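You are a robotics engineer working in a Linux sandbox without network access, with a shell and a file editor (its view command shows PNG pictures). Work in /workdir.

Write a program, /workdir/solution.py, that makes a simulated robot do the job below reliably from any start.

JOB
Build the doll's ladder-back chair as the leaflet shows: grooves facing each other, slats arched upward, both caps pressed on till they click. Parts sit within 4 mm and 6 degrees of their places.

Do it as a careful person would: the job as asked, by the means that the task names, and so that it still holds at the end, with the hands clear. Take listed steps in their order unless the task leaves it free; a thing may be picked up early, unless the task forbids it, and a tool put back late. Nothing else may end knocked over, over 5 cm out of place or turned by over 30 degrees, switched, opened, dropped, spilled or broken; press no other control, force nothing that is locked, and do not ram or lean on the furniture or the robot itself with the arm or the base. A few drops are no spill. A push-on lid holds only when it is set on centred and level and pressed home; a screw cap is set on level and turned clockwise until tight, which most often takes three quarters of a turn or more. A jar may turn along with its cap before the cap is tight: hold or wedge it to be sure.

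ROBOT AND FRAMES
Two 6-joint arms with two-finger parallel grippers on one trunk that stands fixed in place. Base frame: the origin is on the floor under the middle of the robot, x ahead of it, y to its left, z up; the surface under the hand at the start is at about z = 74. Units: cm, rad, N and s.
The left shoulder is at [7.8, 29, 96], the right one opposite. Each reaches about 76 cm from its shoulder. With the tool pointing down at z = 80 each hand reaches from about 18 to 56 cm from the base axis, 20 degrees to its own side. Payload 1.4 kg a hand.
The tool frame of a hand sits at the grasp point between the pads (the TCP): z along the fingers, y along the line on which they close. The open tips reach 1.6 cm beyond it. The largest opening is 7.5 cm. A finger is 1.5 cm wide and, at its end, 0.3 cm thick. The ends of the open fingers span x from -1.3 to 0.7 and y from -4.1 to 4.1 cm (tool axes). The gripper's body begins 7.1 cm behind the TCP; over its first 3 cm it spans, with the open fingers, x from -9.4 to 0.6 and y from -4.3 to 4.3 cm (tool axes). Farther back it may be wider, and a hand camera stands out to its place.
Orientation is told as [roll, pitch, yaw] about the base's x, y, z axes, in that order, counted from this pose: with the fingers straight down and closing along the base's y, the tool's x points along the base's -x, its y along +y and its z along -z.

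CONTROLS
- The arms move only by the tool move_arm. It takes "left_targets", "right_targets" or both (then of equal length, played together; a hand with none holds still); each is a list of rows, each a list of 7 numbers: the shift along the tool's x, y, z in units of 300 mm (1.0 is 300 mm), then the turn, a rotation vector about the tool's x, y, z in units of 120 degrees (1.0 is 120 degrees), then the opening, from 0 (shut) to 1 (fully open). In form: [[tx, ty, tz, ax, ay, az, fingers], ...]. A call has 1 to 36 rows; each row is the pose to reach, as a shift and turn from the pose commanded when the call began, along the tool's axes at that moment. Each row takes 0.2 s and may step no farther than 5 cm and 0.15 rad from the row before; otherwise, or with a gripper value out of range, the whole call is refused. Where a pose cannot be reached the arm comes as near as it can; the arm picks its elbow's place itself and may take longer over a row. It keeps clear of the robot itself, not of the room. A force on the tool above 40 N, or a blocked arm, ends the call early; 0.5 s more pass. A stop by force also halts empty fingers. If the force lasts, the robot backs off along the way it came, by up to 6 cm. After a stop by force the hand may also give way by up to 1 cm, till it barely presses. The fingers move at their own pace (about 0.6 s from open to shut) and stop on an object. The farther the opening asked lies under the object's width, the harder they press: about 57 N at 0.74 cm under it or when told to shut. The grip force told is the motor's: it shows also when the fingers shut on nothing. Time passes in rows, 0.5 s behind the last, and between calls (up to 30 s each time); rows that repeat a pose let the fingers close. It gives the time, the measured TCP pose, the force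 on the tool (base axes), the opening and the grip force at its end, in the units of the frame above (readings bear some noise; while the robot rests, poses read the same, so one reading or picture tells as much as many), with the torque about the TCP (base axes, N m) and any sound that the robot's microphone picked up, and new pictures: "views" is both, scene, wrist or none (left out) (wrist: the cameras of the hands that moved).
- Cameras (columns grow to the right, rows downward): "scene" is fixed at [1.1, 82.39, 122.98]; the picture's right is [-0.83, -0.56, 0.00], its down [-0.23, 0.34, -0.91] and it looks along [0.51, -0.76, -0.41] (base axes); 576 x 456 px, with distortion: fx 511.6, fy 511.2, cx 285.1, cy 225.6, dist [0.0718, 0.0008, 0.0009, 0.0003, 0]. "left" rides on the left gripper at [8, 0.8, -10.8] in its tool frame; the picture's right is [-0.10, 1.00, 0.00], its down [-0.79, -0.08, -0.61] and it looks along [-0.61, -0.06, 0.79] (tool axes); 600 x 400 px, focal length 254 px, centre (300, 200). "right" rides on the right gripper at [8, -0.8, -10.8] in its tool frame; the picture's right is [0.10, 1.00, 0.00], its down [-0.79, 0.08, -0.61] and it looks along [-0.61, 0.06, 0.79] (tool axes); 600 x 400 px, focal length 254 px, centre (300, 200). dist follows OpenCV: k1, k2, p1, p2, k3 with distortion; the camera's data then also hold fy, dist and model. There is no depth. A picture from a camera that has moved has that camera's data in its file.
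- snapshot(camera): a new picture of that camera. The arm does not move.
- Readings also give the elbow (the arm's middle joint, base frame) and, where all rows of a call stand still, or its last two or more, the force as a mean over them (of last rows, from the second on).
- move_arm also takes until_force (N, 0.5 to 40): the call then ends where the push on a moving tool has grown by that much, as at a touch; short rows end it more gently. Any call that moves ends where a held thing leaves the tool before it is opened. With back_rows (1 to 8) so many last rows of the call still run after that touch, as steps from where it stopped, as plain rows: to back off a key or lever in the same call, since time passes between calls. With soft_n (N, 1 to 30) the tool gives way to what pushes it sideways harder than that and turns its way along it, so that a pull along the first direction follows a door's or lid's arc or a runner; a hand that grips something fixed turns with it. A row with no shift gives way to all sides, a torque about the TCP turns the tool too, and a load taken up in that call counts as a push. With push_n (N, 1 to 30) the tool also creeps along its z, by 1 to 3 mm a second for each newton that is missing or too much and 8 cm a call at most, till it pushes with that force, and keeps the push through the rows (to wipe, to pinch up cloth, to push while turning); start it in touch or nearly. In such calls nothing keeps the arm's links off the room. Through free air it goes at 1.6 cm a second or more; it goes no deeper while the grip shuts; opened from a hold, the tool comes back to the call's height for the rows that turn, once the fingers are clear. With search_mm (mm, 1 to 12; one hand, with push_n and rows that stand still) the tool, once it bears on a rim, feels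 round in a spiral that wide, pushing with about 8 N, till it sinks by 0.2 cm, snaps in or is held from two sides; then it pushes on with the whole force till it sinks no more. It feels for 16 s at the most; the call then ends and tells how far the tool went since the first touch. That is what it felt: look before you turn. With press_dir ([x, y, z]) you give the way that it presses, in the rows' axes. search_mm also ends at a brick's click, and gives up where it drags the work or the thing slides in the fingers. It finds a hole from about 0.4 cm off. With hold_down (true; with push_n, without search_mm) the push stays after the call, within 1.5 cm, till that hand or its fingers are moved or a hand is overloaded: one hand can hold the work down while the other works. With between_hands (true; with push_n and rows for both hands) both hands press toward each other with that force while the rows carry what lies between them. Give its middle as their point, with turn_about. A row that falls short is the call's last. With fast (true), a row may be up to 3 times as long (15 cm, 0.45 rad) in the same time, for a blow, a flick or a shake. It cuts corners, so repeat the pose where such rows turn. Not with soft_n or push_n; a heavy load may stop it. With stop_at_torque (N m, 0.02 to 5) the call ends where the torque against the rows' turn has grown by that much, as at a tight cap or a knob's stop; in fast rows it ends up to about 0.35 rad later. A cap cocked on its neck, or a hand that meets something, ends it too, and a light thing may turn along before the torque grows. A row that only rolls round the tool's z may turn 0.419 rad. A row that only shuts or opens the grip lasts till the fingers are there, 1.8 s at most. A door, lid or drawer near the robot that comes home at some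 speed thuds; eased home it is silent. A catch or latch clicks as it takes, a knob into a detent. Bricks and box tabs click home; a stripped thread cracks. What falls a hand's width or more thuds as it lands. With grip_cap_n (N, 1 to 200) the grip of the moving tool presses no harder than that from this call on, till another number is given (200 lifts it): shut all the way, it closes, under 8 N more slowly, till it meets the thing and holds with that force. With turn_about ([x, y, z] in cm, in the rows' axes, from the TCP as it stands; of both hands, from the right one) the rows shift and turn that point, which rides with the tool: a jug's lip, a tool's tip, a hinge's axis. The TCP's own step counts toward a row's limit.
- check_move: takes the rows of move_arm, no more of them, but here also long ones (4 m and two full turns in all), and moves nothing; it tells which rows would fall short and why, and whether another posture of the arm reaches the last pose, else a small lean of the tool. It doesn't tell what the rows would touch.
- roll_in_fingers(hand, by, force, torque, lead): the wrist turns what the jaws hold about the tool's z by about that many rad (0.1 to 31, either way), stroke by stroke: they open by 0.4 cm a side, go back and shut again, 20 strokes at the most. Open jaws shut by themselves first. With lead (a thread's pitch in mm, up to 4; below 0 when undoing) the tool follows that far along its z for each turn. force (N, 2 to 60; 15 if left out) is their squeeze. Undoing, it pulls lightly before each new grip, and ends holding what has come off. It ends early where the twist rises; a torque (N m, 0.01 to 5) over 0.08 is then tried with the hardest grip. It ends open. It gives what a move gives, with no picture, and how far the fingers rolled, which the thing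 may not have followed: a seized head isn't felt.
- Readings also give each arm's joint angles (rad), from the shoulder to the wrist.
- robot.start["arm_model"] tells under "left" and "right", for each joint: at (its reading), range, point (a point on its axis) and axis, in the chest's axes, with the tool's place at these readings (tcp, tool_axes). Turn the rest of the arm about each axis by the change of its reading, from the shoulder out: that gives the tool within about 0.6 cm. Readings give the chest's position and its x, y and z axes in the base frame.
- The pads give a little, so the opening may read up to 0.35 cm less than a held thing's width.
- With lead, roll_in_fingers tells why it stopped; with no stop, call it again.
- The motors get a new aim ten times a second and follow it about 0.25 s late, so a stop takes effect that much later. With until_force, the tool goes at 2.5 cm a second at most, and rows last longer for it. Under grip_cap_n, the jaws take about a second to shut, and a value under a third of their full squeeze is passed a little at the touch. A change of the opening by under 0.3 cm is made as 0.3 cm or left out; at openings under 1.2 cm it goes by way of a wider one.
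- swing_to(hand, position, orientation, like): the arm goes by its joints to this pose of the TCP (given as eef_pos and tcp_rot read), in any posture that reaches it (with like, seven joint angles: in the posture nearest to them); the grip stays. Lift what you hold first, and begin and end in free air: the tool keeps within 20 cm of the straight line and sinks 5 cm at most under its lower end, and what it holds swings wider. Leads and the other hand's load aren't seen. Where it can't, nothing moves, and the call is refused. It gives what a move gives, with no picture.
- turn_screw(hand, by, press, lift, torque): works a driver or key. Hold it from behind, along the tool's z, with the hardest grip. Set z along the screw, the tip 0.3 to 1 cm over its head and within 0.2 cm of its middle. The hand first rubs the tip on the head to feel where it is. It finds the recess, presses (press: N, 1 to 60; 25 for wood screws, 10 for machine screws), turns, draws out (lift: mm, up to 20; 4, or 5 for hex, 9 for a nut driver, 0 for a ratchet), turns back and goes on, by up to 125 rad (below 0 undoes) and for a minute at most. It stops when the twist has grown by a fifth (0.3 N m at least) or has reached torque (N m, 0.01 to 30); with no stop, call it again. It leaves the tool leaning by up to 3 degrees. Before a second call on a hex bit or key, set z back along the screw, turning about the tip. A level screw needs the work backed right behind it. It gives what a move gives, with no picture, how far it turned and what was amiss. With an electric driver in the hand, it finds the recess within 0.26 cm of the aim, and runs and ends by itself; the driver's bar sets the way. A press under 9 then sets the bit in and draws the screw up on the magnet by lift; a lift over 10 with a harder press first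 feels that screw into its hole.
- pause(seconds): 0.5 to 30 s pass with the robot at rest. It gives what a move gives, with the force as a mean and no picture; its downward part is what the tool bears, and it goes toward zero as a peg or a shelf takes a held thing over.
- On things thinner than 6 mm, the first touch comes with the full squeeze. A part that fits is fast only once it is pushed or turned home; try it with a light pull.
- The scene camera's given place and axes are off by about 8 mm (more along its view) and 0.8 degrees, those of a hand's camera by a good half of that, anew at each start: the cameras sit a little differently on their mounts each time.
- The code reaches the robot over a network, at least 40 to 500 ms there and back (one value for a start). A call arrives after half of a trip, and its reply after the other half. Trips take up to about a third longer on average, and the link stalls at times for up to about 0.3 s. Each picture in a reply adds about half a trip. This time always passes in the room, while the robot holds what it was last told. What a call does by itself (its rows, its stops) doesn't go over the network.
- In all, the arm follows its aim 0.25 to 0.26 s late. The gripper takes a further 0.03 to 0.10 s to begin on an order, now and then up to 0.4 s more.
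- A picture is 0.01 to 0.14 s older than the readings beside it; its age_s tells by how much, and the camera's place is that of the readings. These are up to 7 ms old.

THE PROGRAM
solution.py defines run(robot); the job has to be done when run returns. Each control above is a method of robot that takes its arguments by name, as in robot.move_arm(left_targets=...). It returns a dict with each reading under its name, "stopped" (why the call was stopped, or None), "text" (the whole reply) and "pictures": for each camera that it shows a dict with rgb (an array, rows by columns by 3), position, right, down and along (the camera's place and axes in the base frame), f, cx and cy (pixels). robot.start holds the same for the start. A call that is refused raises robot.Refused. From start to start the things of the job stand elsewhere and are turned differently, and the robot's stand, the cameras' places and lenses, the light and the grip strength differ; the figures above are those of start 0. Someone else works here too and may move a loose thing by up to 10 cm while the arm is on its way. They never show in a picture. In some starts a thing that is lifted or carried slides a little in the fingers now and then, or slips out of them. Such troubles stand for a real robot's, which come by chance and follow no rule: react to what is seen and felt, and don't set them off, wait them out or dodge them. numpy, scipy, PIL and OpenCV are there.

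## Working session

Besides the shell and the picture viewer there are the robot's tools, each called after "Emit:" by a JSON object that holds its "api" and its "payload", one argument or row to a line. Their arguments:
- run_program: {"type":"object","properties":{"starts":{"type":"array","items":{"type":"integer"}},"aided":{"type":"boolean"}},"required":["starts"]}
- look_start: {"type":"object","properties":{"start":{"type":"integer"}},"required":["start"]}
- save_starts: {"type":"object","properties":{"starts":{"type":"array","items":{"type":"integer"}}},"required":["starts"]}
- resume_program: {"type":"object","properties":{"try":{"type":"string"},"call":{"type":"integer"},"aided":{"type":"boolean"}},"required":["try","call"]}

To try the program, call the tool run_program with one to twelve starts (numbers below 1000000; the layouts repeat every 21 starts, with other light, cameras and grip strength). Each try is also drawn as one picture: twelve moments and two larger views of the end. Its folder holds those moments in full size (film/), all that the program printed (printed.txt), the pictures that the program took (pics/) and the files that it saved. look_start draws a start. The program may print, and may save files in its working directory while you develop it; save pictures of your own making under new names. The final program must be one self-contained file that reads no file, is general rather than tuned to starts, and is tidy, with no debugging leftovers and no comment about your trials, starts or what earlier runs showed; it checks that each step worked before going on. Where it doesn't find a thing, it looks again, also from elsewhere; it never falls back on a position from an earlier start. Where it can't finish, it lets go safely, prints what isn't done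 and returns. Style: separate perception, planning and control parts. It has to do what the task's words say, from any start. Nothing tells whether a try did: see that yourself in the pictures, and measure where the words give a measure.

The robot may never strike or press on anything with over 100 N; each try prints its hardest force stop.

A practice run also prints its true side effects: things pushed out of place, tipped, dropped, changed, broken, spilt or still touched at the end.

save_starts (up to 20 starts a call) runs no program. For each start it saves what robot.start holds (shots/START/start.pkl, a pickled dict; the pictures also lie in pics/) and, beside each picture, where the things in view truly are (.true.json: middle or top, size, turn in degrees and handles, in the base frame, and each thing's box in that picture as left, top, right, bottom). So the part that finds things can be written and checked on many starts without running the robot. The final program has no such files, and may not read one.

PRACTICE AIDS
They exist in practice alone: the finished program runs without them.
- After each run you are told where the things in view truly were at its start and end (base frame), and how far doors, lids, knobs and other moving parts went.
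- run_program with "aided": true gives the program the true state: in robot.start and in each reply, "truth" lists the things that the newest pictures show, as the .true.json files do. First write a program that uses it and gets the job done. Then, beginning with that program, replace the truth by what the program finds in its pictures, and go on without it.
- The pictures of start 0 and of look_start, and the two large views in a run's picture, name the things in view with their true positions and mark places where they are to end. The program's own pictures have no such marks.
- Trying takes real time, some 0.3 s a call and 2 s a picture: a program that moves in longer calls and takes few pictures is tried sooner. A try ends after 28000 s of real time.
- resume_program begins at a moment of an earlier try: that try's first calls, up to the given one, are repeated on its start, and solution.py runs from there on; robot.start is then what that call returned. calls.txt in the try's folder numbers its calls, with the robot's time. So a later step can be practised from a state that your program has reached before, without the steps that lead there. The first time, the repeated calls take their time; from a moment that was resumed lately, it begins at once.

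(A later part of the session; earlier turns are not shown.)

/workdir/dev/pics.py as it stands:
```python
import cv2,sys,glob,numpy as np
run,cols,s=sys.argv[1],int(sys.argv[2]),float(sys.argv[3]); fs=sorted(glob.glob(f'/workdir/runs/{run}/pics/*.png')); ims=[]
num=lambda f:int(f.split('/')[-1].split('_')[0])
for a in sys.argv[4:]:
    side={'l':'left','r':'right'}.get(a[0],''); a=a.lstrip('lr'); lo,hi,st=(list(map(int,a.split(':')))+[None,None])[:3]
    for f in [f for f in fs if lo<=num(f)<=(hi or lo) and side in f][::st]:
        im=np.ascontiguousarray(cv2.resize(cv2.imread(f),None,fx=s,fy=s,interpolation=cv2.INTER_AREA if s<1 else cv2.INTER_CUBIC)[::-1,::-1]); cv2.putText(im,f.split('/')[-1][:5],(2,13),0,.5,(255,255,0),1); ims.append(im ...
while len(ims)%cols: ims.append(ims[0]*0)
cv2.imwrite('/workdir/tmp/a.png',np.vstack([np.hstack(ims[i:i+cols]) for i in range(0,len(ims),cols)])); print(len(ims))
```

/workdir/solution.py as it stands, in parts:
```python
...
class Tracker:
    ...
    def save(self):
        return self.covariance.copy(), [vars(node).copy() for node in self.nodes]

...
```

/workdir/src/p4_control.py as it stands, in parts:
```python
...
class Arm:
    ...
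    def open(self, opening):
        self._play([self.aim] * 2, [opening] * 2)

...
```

Emit:
{"api": "run_program", "payload": {
  "starts": [160,161,162,163,164,165,166,167,168,169,170,180]
}}

```text
start 160: the program ran to its end; ended at 868 s after 404 calls; force stops 0; side effects: none; picture: runs/044_start160/film.png
truly, at the start (base frame, cm): doll chair frame middle [53.4, 2.5, 78.2], turned 70.0 degrees; grooved post middle [52.9, 29.2, 82.6], turned -177.0 degrees; grooved post middle [51.9, -17.0, 82.6], turned -175.0 degrees; arched slat middle [39.4, 39.6, 76.6], turned -87.0 degrees; arched slat middle [46.4, 39.9, 76.6], turned -87.0 degrees; arched slat middle [53.4, 40.3, 76.6], turned -87.0 degrees; seat pad middle [43.1, -29.9, 75.7], turned 176.0 degrees; post cap middle [32.4, 31.2, 75.2], turned -69.0 degrees; post cap middle [52.6, -23.8, 76.0], turned -100.0 degrees; parts board middle [46.4, -23.5, 75.3], turned -85.0 degrees; parts board middle [46.6, 34.9, 75.3], turned -87.0 degrees
truly, at the end (base frame, cm): doll chair frame middle [36.9, 1.4, 78.2], turned -73.0 degrees; grooved post middle [41.6, -1.6, 88.4], turned 107.0 degrees; grooved post middle [39.2, 6.4, 88.4], turned -74.0 degrees; arched slat middle [40.3, 2.4, 93.5], turned 107.0 degrees; arched slat middle [40.3, 2.4, 89.9], turned 107.0 degrees; arched slat middle [40.3, 2.4, 86.3], turned 107.0 degrees; seat pad middle [36.2, 1.1, 82.8], turned -73.0 degrees; post cap middle [39.2, 6.4, 96.7], turned -105.0 degrees; post cap middle [41.6, -1.6, 96.7], turned -71.0 degrees; parts board middle [46.4, -23.5, 75.3], turned -85.0 degrees; parts board middle [46.5, 34.9, 75.3], turned -87.0 degrees
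The chair is built.

start 161: the program ran to its end; ended at 1048 s after 444 calls; force stops 0; side effects: none; picture: runs/044_start161/film.png
truly, at the start (base frame, cm): doll chair frame middle [54.0, 0.2, 78.2], turned 53.0 degrees; grooved post middle [51.4, 23.6, 82.6], turned 172.0 degrees; grooved post middle [54.2, -26.8, 82.6], turned -177.0 degrees; arched slat middle [40.1, 36.3, 76.6], turned -98.0 degrees; arched slat middle [47.0, 35.3, 76.6], turned -98.0 degrees; arched slat middle [54.0, 34.3, 76.6], turned -98.0 degrees; seat pad middle [43.9, -32.9, 75.7], turned -14.0 degrees; post cap middle [51.2, 13.7, 75.2], turned -146.0 degrees; post cap middle [41.0, -25.0, 76.0], turned -164.0 degrees; parts board middle [48.5, -33.1, 75.3], turned -87.0 degrees; parts board middle [46.3, 30.4, 75.3], turned -98.0 degrees
truly, at the end (base frame, cm): doll chair frame middle [36.5, 1.1, 78.2], turned -74.0 degrees; grooved post middle [41.1, -2.0, 88.4], turned 106.0 degrees; grooved post middle [38.8, 6.1, 88.4], turned -74.0 degrees; arched slat middle [39.9, 2.1, 93.5], turned 106.0 degrees; arched slat middle [39.9, 2.1, 89.9], turned 106.0 degrees; arched slat middle [39.9, 2.1, 86.3], turned 106.0 degrees; seat pad middle [35.7, 0.8, 82.8], turned 106.0 degrees; post cap middle [38.8, 6.1, 96.7], turned -165.0 degrees; post cap middle [41.1, -2.0, 96.7], turned -122.0 degrees; parts board middle [46.2, 30.4, 75.3], turned -98.0 degrees; parts board middle [48.5, -33.1, 75.3], turned -87.0 degrees
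Setback: the pad has slipped out.
Setback: the pad has slipped out.
The chair is built.

start 162: the program ran to its end; ended at 945 s after 399 calls; force stops 0; side effects: none; picture: runs/044_start162/film.png
truly, at the start (base frame, cm): doll chair frame middle [50.1, 1.2, 78.2], turned -86.0 degrees; grooved post middle [45.7, 33.4, 82.6], turned 174.0 degrees; grooved post middle [48.4, -17.6, 82.6], turned -179.0 degrees; arched slat middle [33.8, 45.6, 76.6], turned -96.0 degrees; arched slat middle [40.8, 44.9, 76.6], turned -96.0 degrees; arched slat middle [47.7, 44.3, 76.6], turned -96.0 degrees; seat pad middle [39.4, -24.1, 75.7], turned -162.0 degrees; post cap middle [51.1, 49.6, 76.0], turned 165.0 degrees; post cap middle [26.3, -8.9, 75.2], turned 92.0 degrees; parts board middle [40.3, 40.0, 75.3], turned -96.0 degrees; parts board middle [42.5, -23.7, 75.3], turned -89.0 degrees
truly, at the end (base frame, cm): doll chair frame middle [36.3, 0.9, 78.2], turned -74.0 degrees; grooved post middle [40.9, -2.2, 88.4], turned 106.0 degrees; grooved post middle [38.6, 5.9, 88.4], turned -74.0 degrees; arched slat middle [39.8, 1.8, 93.5], turned 106.0 degrees; arched slat middle [39.8, 1.9, 89.9], turned 106.0 degrees; arched slat middle [39.8, 1.8, 86.3], turned 106.0 degrees; seat pad middle [35.6, 0.6, 82.8], turned -74.0 degrees; post cap middle [38.6, 5.9, 96.7], turned 101.0 degrees; post cap middle [40.9, -2.2, 96.7], turned 58.0 degrees; parts board middle [42.4, -23.7, 75.3], turned -89.0 degrees; parts board middle [40.2, 40.0, 75.3], turned -96.0 degrees
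The chair is built.

start 163: the program ran to its end; ended at 922 s after 388 calls; force stops 0; side effects: none; picture: runs/044_start163/film.png
truly, at the start (base frame, cm): doll chair frame middle [54.3, 7.6, 78.2], turned -61.0 degrees; grooved post middle [49.0, 36.0, 82.6], turned -175.0 degrees; grooved post middle [51.9, -10.2, 82.6], turned -165.0 degrees; arched slat middle [35.0, 45.8, 76.6], turned -85.0 degrees; arched slat middle [42.0, 46.5, 76.6], turned -85.0 degrees; arched slat middle [49.0, 47.1, 76.6], turned -85.0 degrees; seat pad middle [46.3, -25.7, 75.7], turned -65.0 degrees; post cap middle [52.9, 48.7, 76.0], turned -115.0 degrees; post cap middle [46.2, -8.2, 76.0], turned -152.0 degrees; parts board middle [47.6, -17.5, 75.3], turned -75.0 degrees; parts board middle [42.5, 41.5, 75.3], turned -85.0 degrees
truly, at the end (base frame, cm): doll chair frame middle [36.7, 0.9, 78.2], turned -77.0 degrees; grooved post middle [41.1, -2.4, 88.4], turned 103.0 degrees; grooved post middle [39.2, 5.8, 88.4], turned -77.0 degrees; arched slat middle [40.2, 1.7, 93.5], turned 103.0 degrees; arched slat middle [40.2, 1.7, 89.9], turned 103.0 degrees; arched slat middle [40.2, 1.7, 86.3], turned 103.0 degrees; seat pad middle [35.9, 0.8, 82.8], turned 103.0 degrees; post cap middle [39.2, 5.8, 96.7], turned -170.0 degrees; post cap middle [41.1, -2.4, 96.7], turned -153.0 degrees; parts board middle [47.5, -17.5, 75.3], turned -75.0 degrees; parts board middle [42.3, 41.5, 75.3], turned -85.0 degrees
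The chair is built.

start 164: the program ran to its end; ended at 1088 s after 458 calls; force stops 0; side effects: none; picture: runs/044_start164/film.png
truly, at the start (base frame, cm): doll chair frame middle [53.8, 1.7, 78.2], turned -146.0 degrees; grooved post middle [53.3, 33.2, 82.6], turned -164.0 degrees; grooved post middle [52.1, -19.4, 82.6], turned -171.0 degrees; arched slat middle [37.8, 40.1, 76.6], turned -74.0 degrees; arched slat middle [44.5, 42.1, 76.6], turned -74.0 degrees; arched slat middle [51.2, 44.0, 76.6], turned -74.0 degrees; seat pad middle [46.3, -31.1, 75.7], turned -175.0 degrees; post cap middle [50.1, 36.3, 76.0], turned 42.0 degrees; post cap middle [51.3, -9.5, 75.2], turned -37.0 degrees; parts board middle [47.1, -26.3, 75.3], turned -81.0 degrees; parts board middle [45.9, 37.3, 75.3], turned -74.0 degrees
truly, at the end (base frame, cm): doll chair frame middle [36.4, 0.7, 78.2], turned -73.0 degrees; grooved post middle [41.1, -2.2, 88.4], turned 107.0 degrees; grooved post middle [38.6, 5.8, 88.4], turned -73.0 degrees; arched slat middle [39.8, 1.8, 93.5], turned 107.0 degrees; arched slat middle [39.8, 1.8, 89.9], turned 107.0 degrees; arched slat middle [39.8, 1.8, 86.3], turned 107.0 degrees; seat pad middle [35.7, 0.5, 82.8], turned -73.0 degrees; post cap middle [38.6, 5.8, 96.7], turned 4.0 degrees; post cap middle [41.1, -2.2, 96.7], turned -29.0 degrees; parts board middle [47.0, -26.3, 75.3], turned -81.0 degrees; parts board middle [45.7, 37.2, 75.3], turned -74.0 degrees
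Setback: the slat has slipped out.
Setback: the fingers did not close on the slat.
The chair is built.

start 165: the program ran to its end; ended at 1381 s after 510 calls; force stops 0; side effects: none; picture: runs/044_start165/film.png
truly, at the start (base frame, cm): doll chair frame middle [53.7, 10.1, 78.2], turned -151.0 degrees; grooved post middle [60.0, 28.2, 82.6], turned -170.0 degrees; grooved post middle [56.3, -19.0, 82.6], turned 170.0 degrees; arched slat middle [45.3, 36.8, 76.6], turned -80.0 degrees; arched slat middle [52.2, 38.0, 76.6], turned -80.0 degrees; arched slat middle [59.1, 39.3, 76.6], turned -80.0 degrees; seat pad middle [50.1, -34.1, 75.7], turned 129.0 degrees; post cap middle [43.4, 22.0, 76.0], turned 154.0 degrees; post cap middle [49.1, -16.8, 76.0], turned 4.0 degrees; parts board middle [49.3, -23.8, 75.3], turned -100.0 degrees; parts board middle [53.1, 33.1, 75.3], turned -80.0 degrees
truly, at the end (base frame, cm): doll chair frame middle [36.2, 0.9, 78.2], turned -76.0 degrees; grooved post middle [40.7, -2.3, 88.4], turned 104.0 degrees; grooved post middle [38.7, 5.9, 88.4], turned -76.0 degrees; arched slat middle [39.7, 1.8, 93.5], turned -76.0 degrees; arched slat middle [39.7, 1.8, 89.9], turned -76.0 degrees; arched slat middle [39.7, 1.8, 86.3], turned -76.0 degrees; seat pad middle [35.5, 0.7, 82.8], turned -76.0 degrees; post cap middle [38.7, 5.9, 96.7], turned 124.0 degrees; post cap middle [40.7, -2.3, 96.7], turned 43.0 degrees; parts board middle [49.2, -23.8, 75.3], turned -100.0 degrees; parts board middle [53.0, 33.1, 75.3], turned -80.0 degrees
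Setback: the slat has slipped out.
Setback: the pad has slipped out.
Setback: no hand can take the pad as it lies.
Setback: no hand can take the pad as it lies.
Setback: the pad is not where it was.
The chair is built.

start 166: the program ran to its end; ended at 902 s after 402 calls; force stops 0; side effects: none; picture: runs/044_start166/film.png
truly, at the start (base frame, cm): doll chair frame middle [50.8, -2.5, 78.2], turned -15.0 degrees; grooved post middle [49.9, 20.5, 82.6], turned -172.0 degrees; grooved post middle [48.2, -24.6, 82.6], turned -178.0 degrees; arched slat middle [35.4, 29.5, 76.6], turned -82.0 degrees; arched slat middle [42.3, 30.5, 76.6], turned -82.0 degrees; arched slat middle [49.3, 31.5, 76.6], turned -82.0 degrees; seat pad middle [37.8, -36.8, 75.7], turned -117.0 degrees; post cap middle [33.4, 23.1, 76.0], turned -101.0 degrees; post cap middle [41.7, -19.2, 76.0], turned -169.0 degrees; parts board middle [42.4, -30.8, 75.3], turned -88.0 degrees; parts board middle [43.1, 25.5, 75.3], turned -82.0 degrees
truly, at the end (base frame, cm): doll chair frame middle [36.2, 0.1, 78.2], turned -72.0 degrees; grooved post middle [40.9, -2.8, 88.4], turned 108.0 degrees; grooved post middle [38.3, 5.2, 88.4], turned -72.0 degrees; arched slat middle [39.6, 1.3, 93.5], turned -72.0 degrees; arched slat middle [39.6, 1.2, 89.9], turned -72.0 degrees; arched slat middle [39.6, 1.2, 86.3], turned -72.0 degrees; seat pad middle [35.5, -0.2, 82.8], turned -72.0 degrees; post cap middle [38.3, 5.2, 96.7], turned -77.0 degrees; post cap middle [40.9, -2.8, 96.7], turned -139.0 degrees; parts board middle [42.3, -30.8, 75.3], turned -88.0 degrees; parts board middle [42.9, 25.5, 75.3], turned -82.0 degrees
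The chair is built.

start 167: the program ran to its end; ended at 939 s after 360 calls; force stops 0; side effects: none; picture: runs/044_start167/film.png
truly, at the start (base frame, cm): doll chair frame middle [49.9, 9.8, 78.2], turned 96.0 degrees; grooved post middle [54.5, 32.1, 82.6], turned -169.0 degrees; grooved post middle [50.8, -14.0, 82.6], turned 175.0 degrees; arched slat middle [39.7, 40.6, 76.6], turned -79.0 degrees; arched slat middle [46.6, 41.8, 76.6], turned -79.0 degrees; arched slat middle [53.4, 43.1, 76.6], turned -79.0 degrees; seat pad middle [46.4, -20.6, 75.7], turned 26.0 degrees; post cap middle [38.6, 47.3, 76.0], turned -171.0 degrees; post cap middle [33.2, -11.6, 76.0], turned -171.0 degrees; parts board middle [44.3, -19.5, 75.3], turned -95.0 degrees; parts board middle [47.5, 36.9, 75.3], turned -79.0 degrees
truly, at the end (base frame, cm): doll chair frame middle [36.2, 2.6, 78.2], turned -73.0 degrees; grooved post middle [40.9, -0.4, 88.4], turned 106.0 degrees; grooved post middle [38.4, 7.7, 88.4], turned -73.0 degrees; arched slat middle [39.6, 3.7, 93.5], turned 107.0 degrees; arched slat middle [39.6, 3.7, 89.9], turned 107.0 degrees; arched slat middle [39.7, 3.6, 86.3], turned 106.0 degrees; seat pad middle [35.5, 2.4, 82.8], turned 107.0 degrees; post cap middle [40.9, -0.4, 96.7], turned 136.0 degrees; post cap middle [38.4, 7.7, 96.7], turned -161.0 degrees; parts board middle [44.3, -19.5, 75.3], turned -95.0 degrees; parts board middle [47.4, 36.9, 75.3], turned -80.0 degrees
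The chair is built.

start 168: the program ran to its end; ended at 1162 s after 544 calls; force stops 0; side effects: none; picture: runs/044_start168/film.png
truly, at the start (base frame, cm): doll chair frame middle [51.3, 9.6, 78.2], turned 40.0 degrees; grooved post middle [52.6, 34.6, 82.6], turned 176.0 degrees; grooved post middle [52.1, -18.8, 82.6], turned 167.0 degrees; arched slat middle [40.4, 46.5, 76.6], turned -94.0 degrees; arched slat middle [47.3, 46.0, 76.6], turned -94.0 degrees; arched slat middle [54.3, 45.5, 76.6], turned -94.0 degrees; seat pad middle [46.9, -26.3, 75.7], turned 148.0 degrees; post cap middle [30.9, 40.5, 75.2], turned 72.0 degrees; post cap middle [35.0, -18.3, 76.0], turned -107.0 degrees; parts board middle [47.0, 41.0, 75.3], turned -94.0 degrees; parts board middle [44.9, -23.3, 75.3], turned -103.0 degrees
truly, at the end (base frame, cm): doll chair frame middle [36.5, 1.4, 78.2], turned -74.0 degrees; grooved post middle [41.1, -1.7, 88.4], turned 106.0 degrees; grooved post middle [38.8, 6.4, 88.4], turned -74.0 degrees; arched slat middle [40.0, 2.4, 93.5], turned 106.0 degrees; arched slat middle [40.0, 2.4, 89.9], turned -74.0 degrees; arched slat middle [40.0, 2.4, 86.3], turned 106.0 degrees; seat pad middle [35.8, 1.2, 82.8], turned -74.0 degrees; post cap middle [38.8, 6.4, 96.7], turned 73.0 degrees; post cap middle [41.1, -1.7, 96.7], turned -6.0 degrees; parts board middle [44.8, -23.3, 75.3], turned -103.0 degrees; parts board middle [46.9, 41.0, 75.3], turned -94.0 degrees
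Setback: the slat has slipped out.
Setback: no hand gets a good hold of the slat.
Setback: the pad has slipped out.
The chair is built.

start 169: the program ran to its end; ended at 2311 s after 529 calls; force stops 0; side effects: dollchair cap0 on the floor; dollchair post0 is still touched; dollchair post1 is still touched; picture: runs/044_start169/film.png
truly, at the start (base frame, cm): doll chair frame middle [55.8, -8.5, 78.2], turned 169.0 degrees; grooved post middle [58.6, 20.3, 82.6], turned -168.0 degrees; grooved post middle [54.5, -28.4, 82.6], turned 173.0 degrees; arched slat middle [43.6, 28.4, 76.6], turned -78.0 degrees; arched slat middle [50.5, 29.8, 76.6], turned -78.0 degrees; arched slat middle [57.3, 31.3, 76.6], turned -78.0 degrees; seat pad middle [46.8, -33.4, 75.7], turned 7.0 degrees; post cap middle [48.8, 22.1, 76.0], turned -105.0 degrees; post cap middle [37.7, -41.0, 76.0], turned -172.0 degrees; parts board middle [47.8, -33.6, 75.3], turned -97.0 degrees; parts board middle [51.5, 24.9, 75.3], turned -78.0 degrees
truly, at the end (base frame, cm): doll chair frame middle [28.0, -7.7, 74.0], turned -90.0 degrees; grooved post middle [21.5, -12.0, 82.7], turned 90.0 degrees; grooved post middle [21.5, -3.6, 82.7], turned -90.0 degrees; arched slat middle [40.5, -0.5, 74.2], turned -157.0 degrees; arched slat middle [20.3, -7.8, 83.5], turned -90.0 degrees; arched slat middle [23.3, -7.8, 81.5], turned -90.0 degrees; seat pad middle [46.7, -33.4, 75.7], turned 7.0 degrees; post cap middle [37.6, -41.0, 76.0], turned -171.0 degrees; parts board middle [47.7, -33.5, 75.3], turned -97.0 degrees; parts board middle [51.3, 24.9, 75.3], turned -78.0 degrees
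Setback: the cap has slipped out.
Setback: the cap is not where it was.
Setback: the frame is not where it was.
Setback: the frame is not where it was.
Setback: the frame is not where it was.
Setback: the frame is not where it was.
Setback: no hand can take the frame as it lies.
Setback: the frame is not where it was.
Setback: the frame is not where it was.
Setback: the frame is not where it was.
Not done: cap, cap, pad.

start 170: the program ran to its end; ended at 875 s after 356 calls; force stops 0; side effects: none; picture: runs/044_start170/film.png
truly, at the start (base frame, cm): doll chair frame middle [54.8, -4.0, 78.2], turned -132.0 degrees; grooved post middle [55.6, 25.7, 82.6], turned -175.0 degrees; grooved post middle [57.4, -22.3, 82.6], turned 176.0 degrees; arched slat middle [41.8, 35.6, 76.6], turned -85.0 degrees; arched slat middle [48.8, 36.2, 76.6], turned -85.0 degrees; arched slat middle [55.7, 36.7, 76.6], turned -85.0 degrees; seat pad middle [53.2, -37.1, 75.7], turned 151.0 degrees; post cap middle [43.8, 42.2, 76.0], turned 157.0 degrees; post cap middle [42.7, -28.7, 76.0], turned 58.0 degrees; parts board middle [51.0, -27.9, 75.3], turned -94.0 degrees; parts board middle [49.2, 31.2, 75.3], turned -85.0 degrees
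truly, at the end (base frame, cm): doll chair frame middle [36.4, 0.2, 78.2], turned -72.0 degrees; grooved post middle [41.1, -2.7, 88.4], turned 107.0 degrees; grooved post middle [38.6, 5.3, 88.4], turned -73.0 degrees; arched slat middle [39.9, 1.3, 93.5], turned 107.0 degrees; arched slat middle [39.9, 1.4, 89.9], turned 108.0 degrees; arched slat middle [39.9, 1.3, 86.3], turned 108.0 degrees; seat pad middle [35.7, 0.0, 82.8], turned -73.0 degrees; post cap middle [38.6, 5.3, 96.7], turned 106.0 degrees; post cap middle [41.1, -2.7, 96.7], turned 97.0 degrees; parts board middle [49.1, 31.2, 75.3], turned -86.0 degrees; parts board middle [51.0, -27.9, 75.3], turned -94.0 degrees
The chair is built.

start 180: the program ran to its end; ended at 972 s after 419 calls; force stops 0; side effects: none; picture: runs/044_start180/film.png
truly, at the start (base frame, cm): doll chair frame middle [55.2, -1.4, 78.2], turned 25.0 degrees; grooved post middle [52.5, 26.4, 82.6], turned -170.0 degrees; grooved post middle [53.8, -26.0, 82.6], turned 166.0 degrees; arched slat middle [37.8, 35.0, 76.6], turned -80.0 degrees; arched slat middle [44.7, 36.2, 76.6], turned -80.0 degrees; arched slat middle [51.5, 37.4, 76.6], turned -80.0 degrees; seat pad middle [45.9, -32.4, 75.7], turned -2.0 degrees; post cap middle [47.9, 23.4, 76.0], turned -14.0 degrees; post cap middle [49.0, -13.1, 75.2], turned -82.0 degrees; parts board middle [45.5, 31.3, 75.3], turned -80.0 degrees; parts board middle [46.6, -30.5, 75.3], turned -104.0 degrees
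truly, at the end (base frame, cm): doll chair frame middle [36.4, 1.2, 78.2], turned -73.0 degrees; grooved post middle [41.0, -1.8, 88.4], turned 107.0 degrees; grooved post middle [38.6, 6.3, 88.4], turned -74.0 degrees; arched slat middle [39.8, 2.3, 93.5], turned -73.0 degrees; arched slat middle [39.8, 2.3, 89.9], turned -73.0 degrees; arched slat middle [39.8, 2.2, 86.3], turned -73.0 degrees; seat pad middle [35.7, 1.0, 82.8], turned 107.0 degrees; post cap middle [38.6, 6.3, 96.7], turned -42.0 degrees; post cap middle [41.0, -1.8, 96.7], turned 150.0 degrees; parts board middle [45.4, 31.3, 75.3], turned -80.0 degrees; parts board middle [46.5, -30.4, 75.3], turned -103.0 degrees
Setback: the cap has slipped out.
Setback: the cap has yet to be pressed home.
The chair is built.
```

```bash
cd /workdir; python3 - <<'E'
L=[l.split() for l in open('runs/044_start169/calls.txt') if l[0].isdigit()]
t=0;out=[]
for l in L:
    if 250<int(l[0])<400: out.append('.' if l[3]=='snapshot' else ' %s%s:%.0f'%(l[0],'S' if l[3]=='swing_to' else '',float(l[1])-t))
    t=float(l[1])
print(''.join(out))
E
ls runs/044_start169/pics | grep png | sed -n '125,215p' | sed 's/.png//; s/_left/l/; s/_right/r/' | tr '\n' ' '
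```

```text
 251:3.. 254:4.. 257:4.. 260:4.. 263:3.. 266:4.. 269:3.. 272:3.. 275:3.. 278:3 279:2.. 282:11 283:3.. 286:8 287:2. 289:7. 291:2 292:2 293:2 294:3. 296:4 297:3 298S:1 299S:1 300:1 301:1.. 304:34 305:14.. 308:35 309:5.. 312:33 313:3.. 316:32 317:3.. 320:7 321:5 322:2. 324:4. 326:3 327:2 328:2 329:3 330:3 331:2 332:1 333:2. 335:9 336:2. 338:18 339:3 340:6 341:3. 343:4. 345:2 346:3 347:2 348:4 349:2 350:2 351:2 352:2. 354:14 355:2 356:3. 358:28 359:3 360:2 361:2.. 364:34 365:23.. 368:35 369:5.. 372:35 373:13 374:3.. 377:9 378:2 379:4 380:1 381:1.. 384:32 385:1.. 388:32 389:2.. 392:15 393:8.. 396:12 397:3 398:1 399:1
283l 284r 286l 287r 289l 290r 292l 293r 295l 296r 299l 300r 302l 303r 305l 306r 308l 309r 311l 312r 314l 315r 318l 319r 323l 324r 327l 329l 334l 342l 343r 347l 348r 352l 353r 356l 357r 361l 362r 367l 369l 378l 381l 387r 389r 398r 403r 408l 409r 413l 414r 418l 419r 423l 424r 431l 432r 435l 436r 440l 441r 444l 445r 450l 451r 454l 455r 461l 462r 467l 468r 472l 473r 477l 478r 481l 482r 488l 489r 492l 493r 498l 499r 505l 506r 509l 510r 513l 514r 518l 519r 
```

View /workdir/runs/044_start169/film.png

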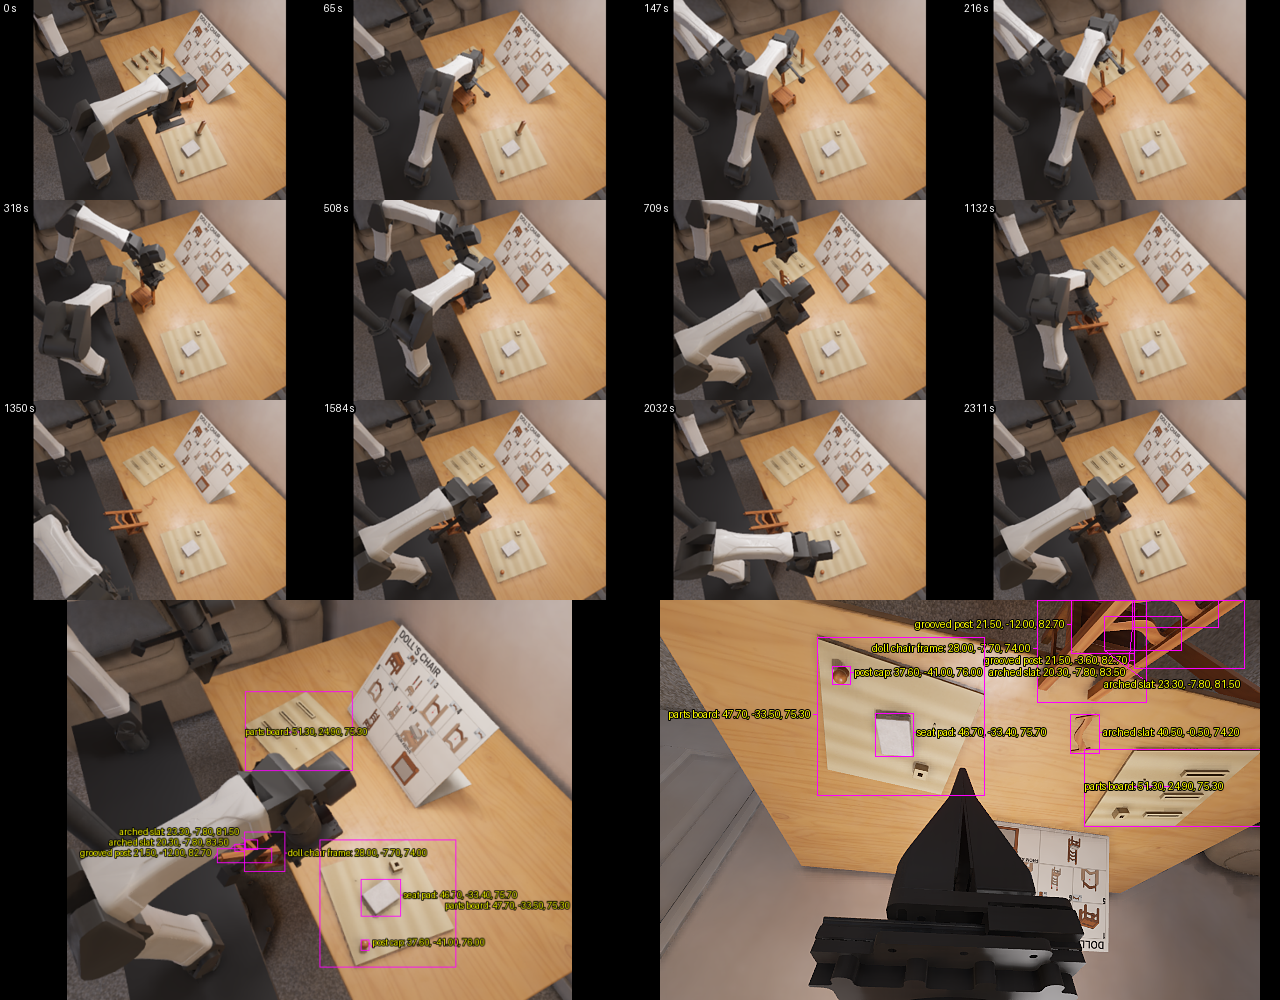

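```bash
cd /workdir && cmp solution.py runs/044_start180/solution.py && echo "same as tested"; python3 dev/pics.py 044_start169 5 0.53 334:409; python3 - <<'E'
from PIL import Image, ImageDraw
import glob
W=Image.new('RGB',(1440,720))
for k,s in enumerate([*range(160,169),170,180]):
    f=sorted(glob.glob(f'runs/044_start{s}/pics/*right.png'))[-1]
    im=Image.open(f).convert('RGB').rotate(180).resize((360,240)); ImageDraw.Draw(im).text((5,5),str(s),fill=(255,255,0)); W.paste(im,(k%4*360,k//4*240))
W.save('tmp/ends044.png')
E
```

```text
same as tested
25
```

View /workdir/tmp/a.png

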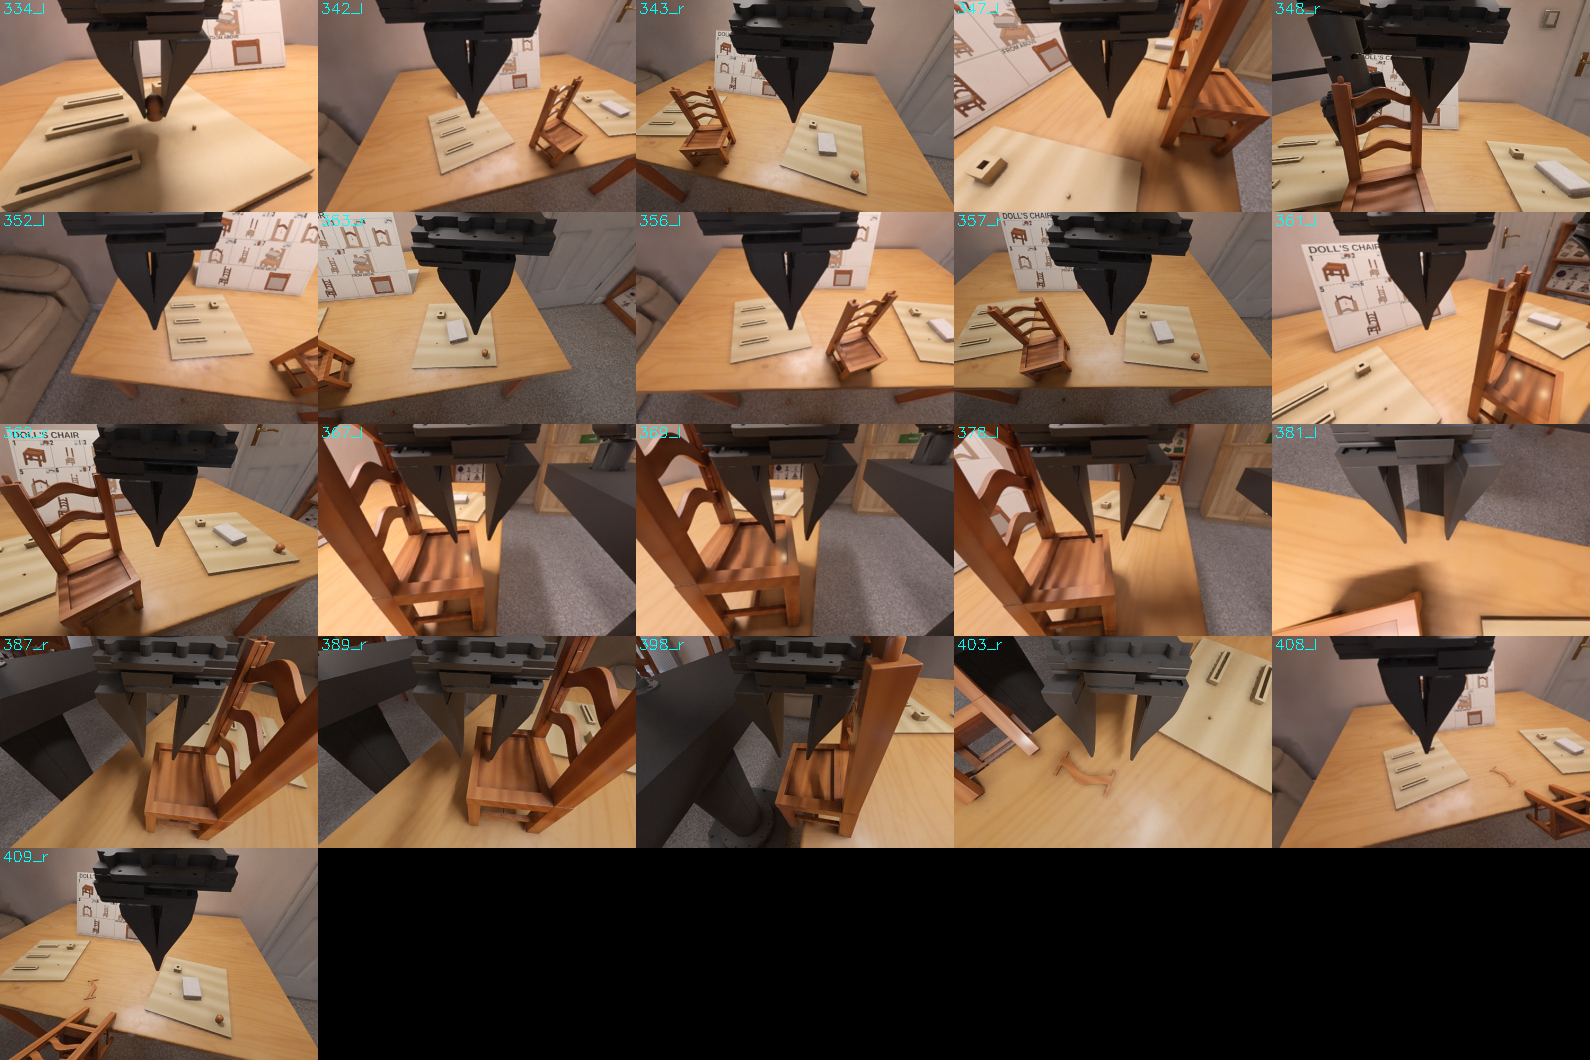

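View /workdir/tmp/ends044.png

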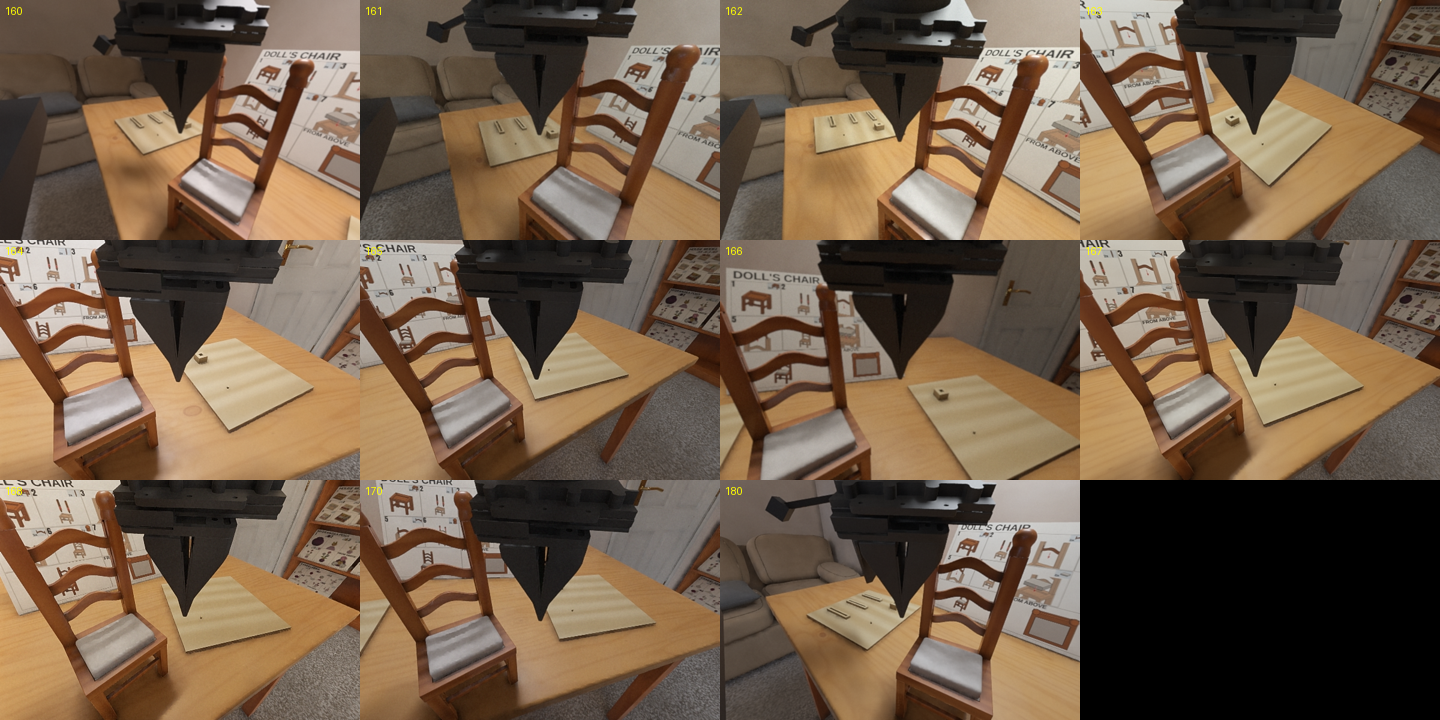

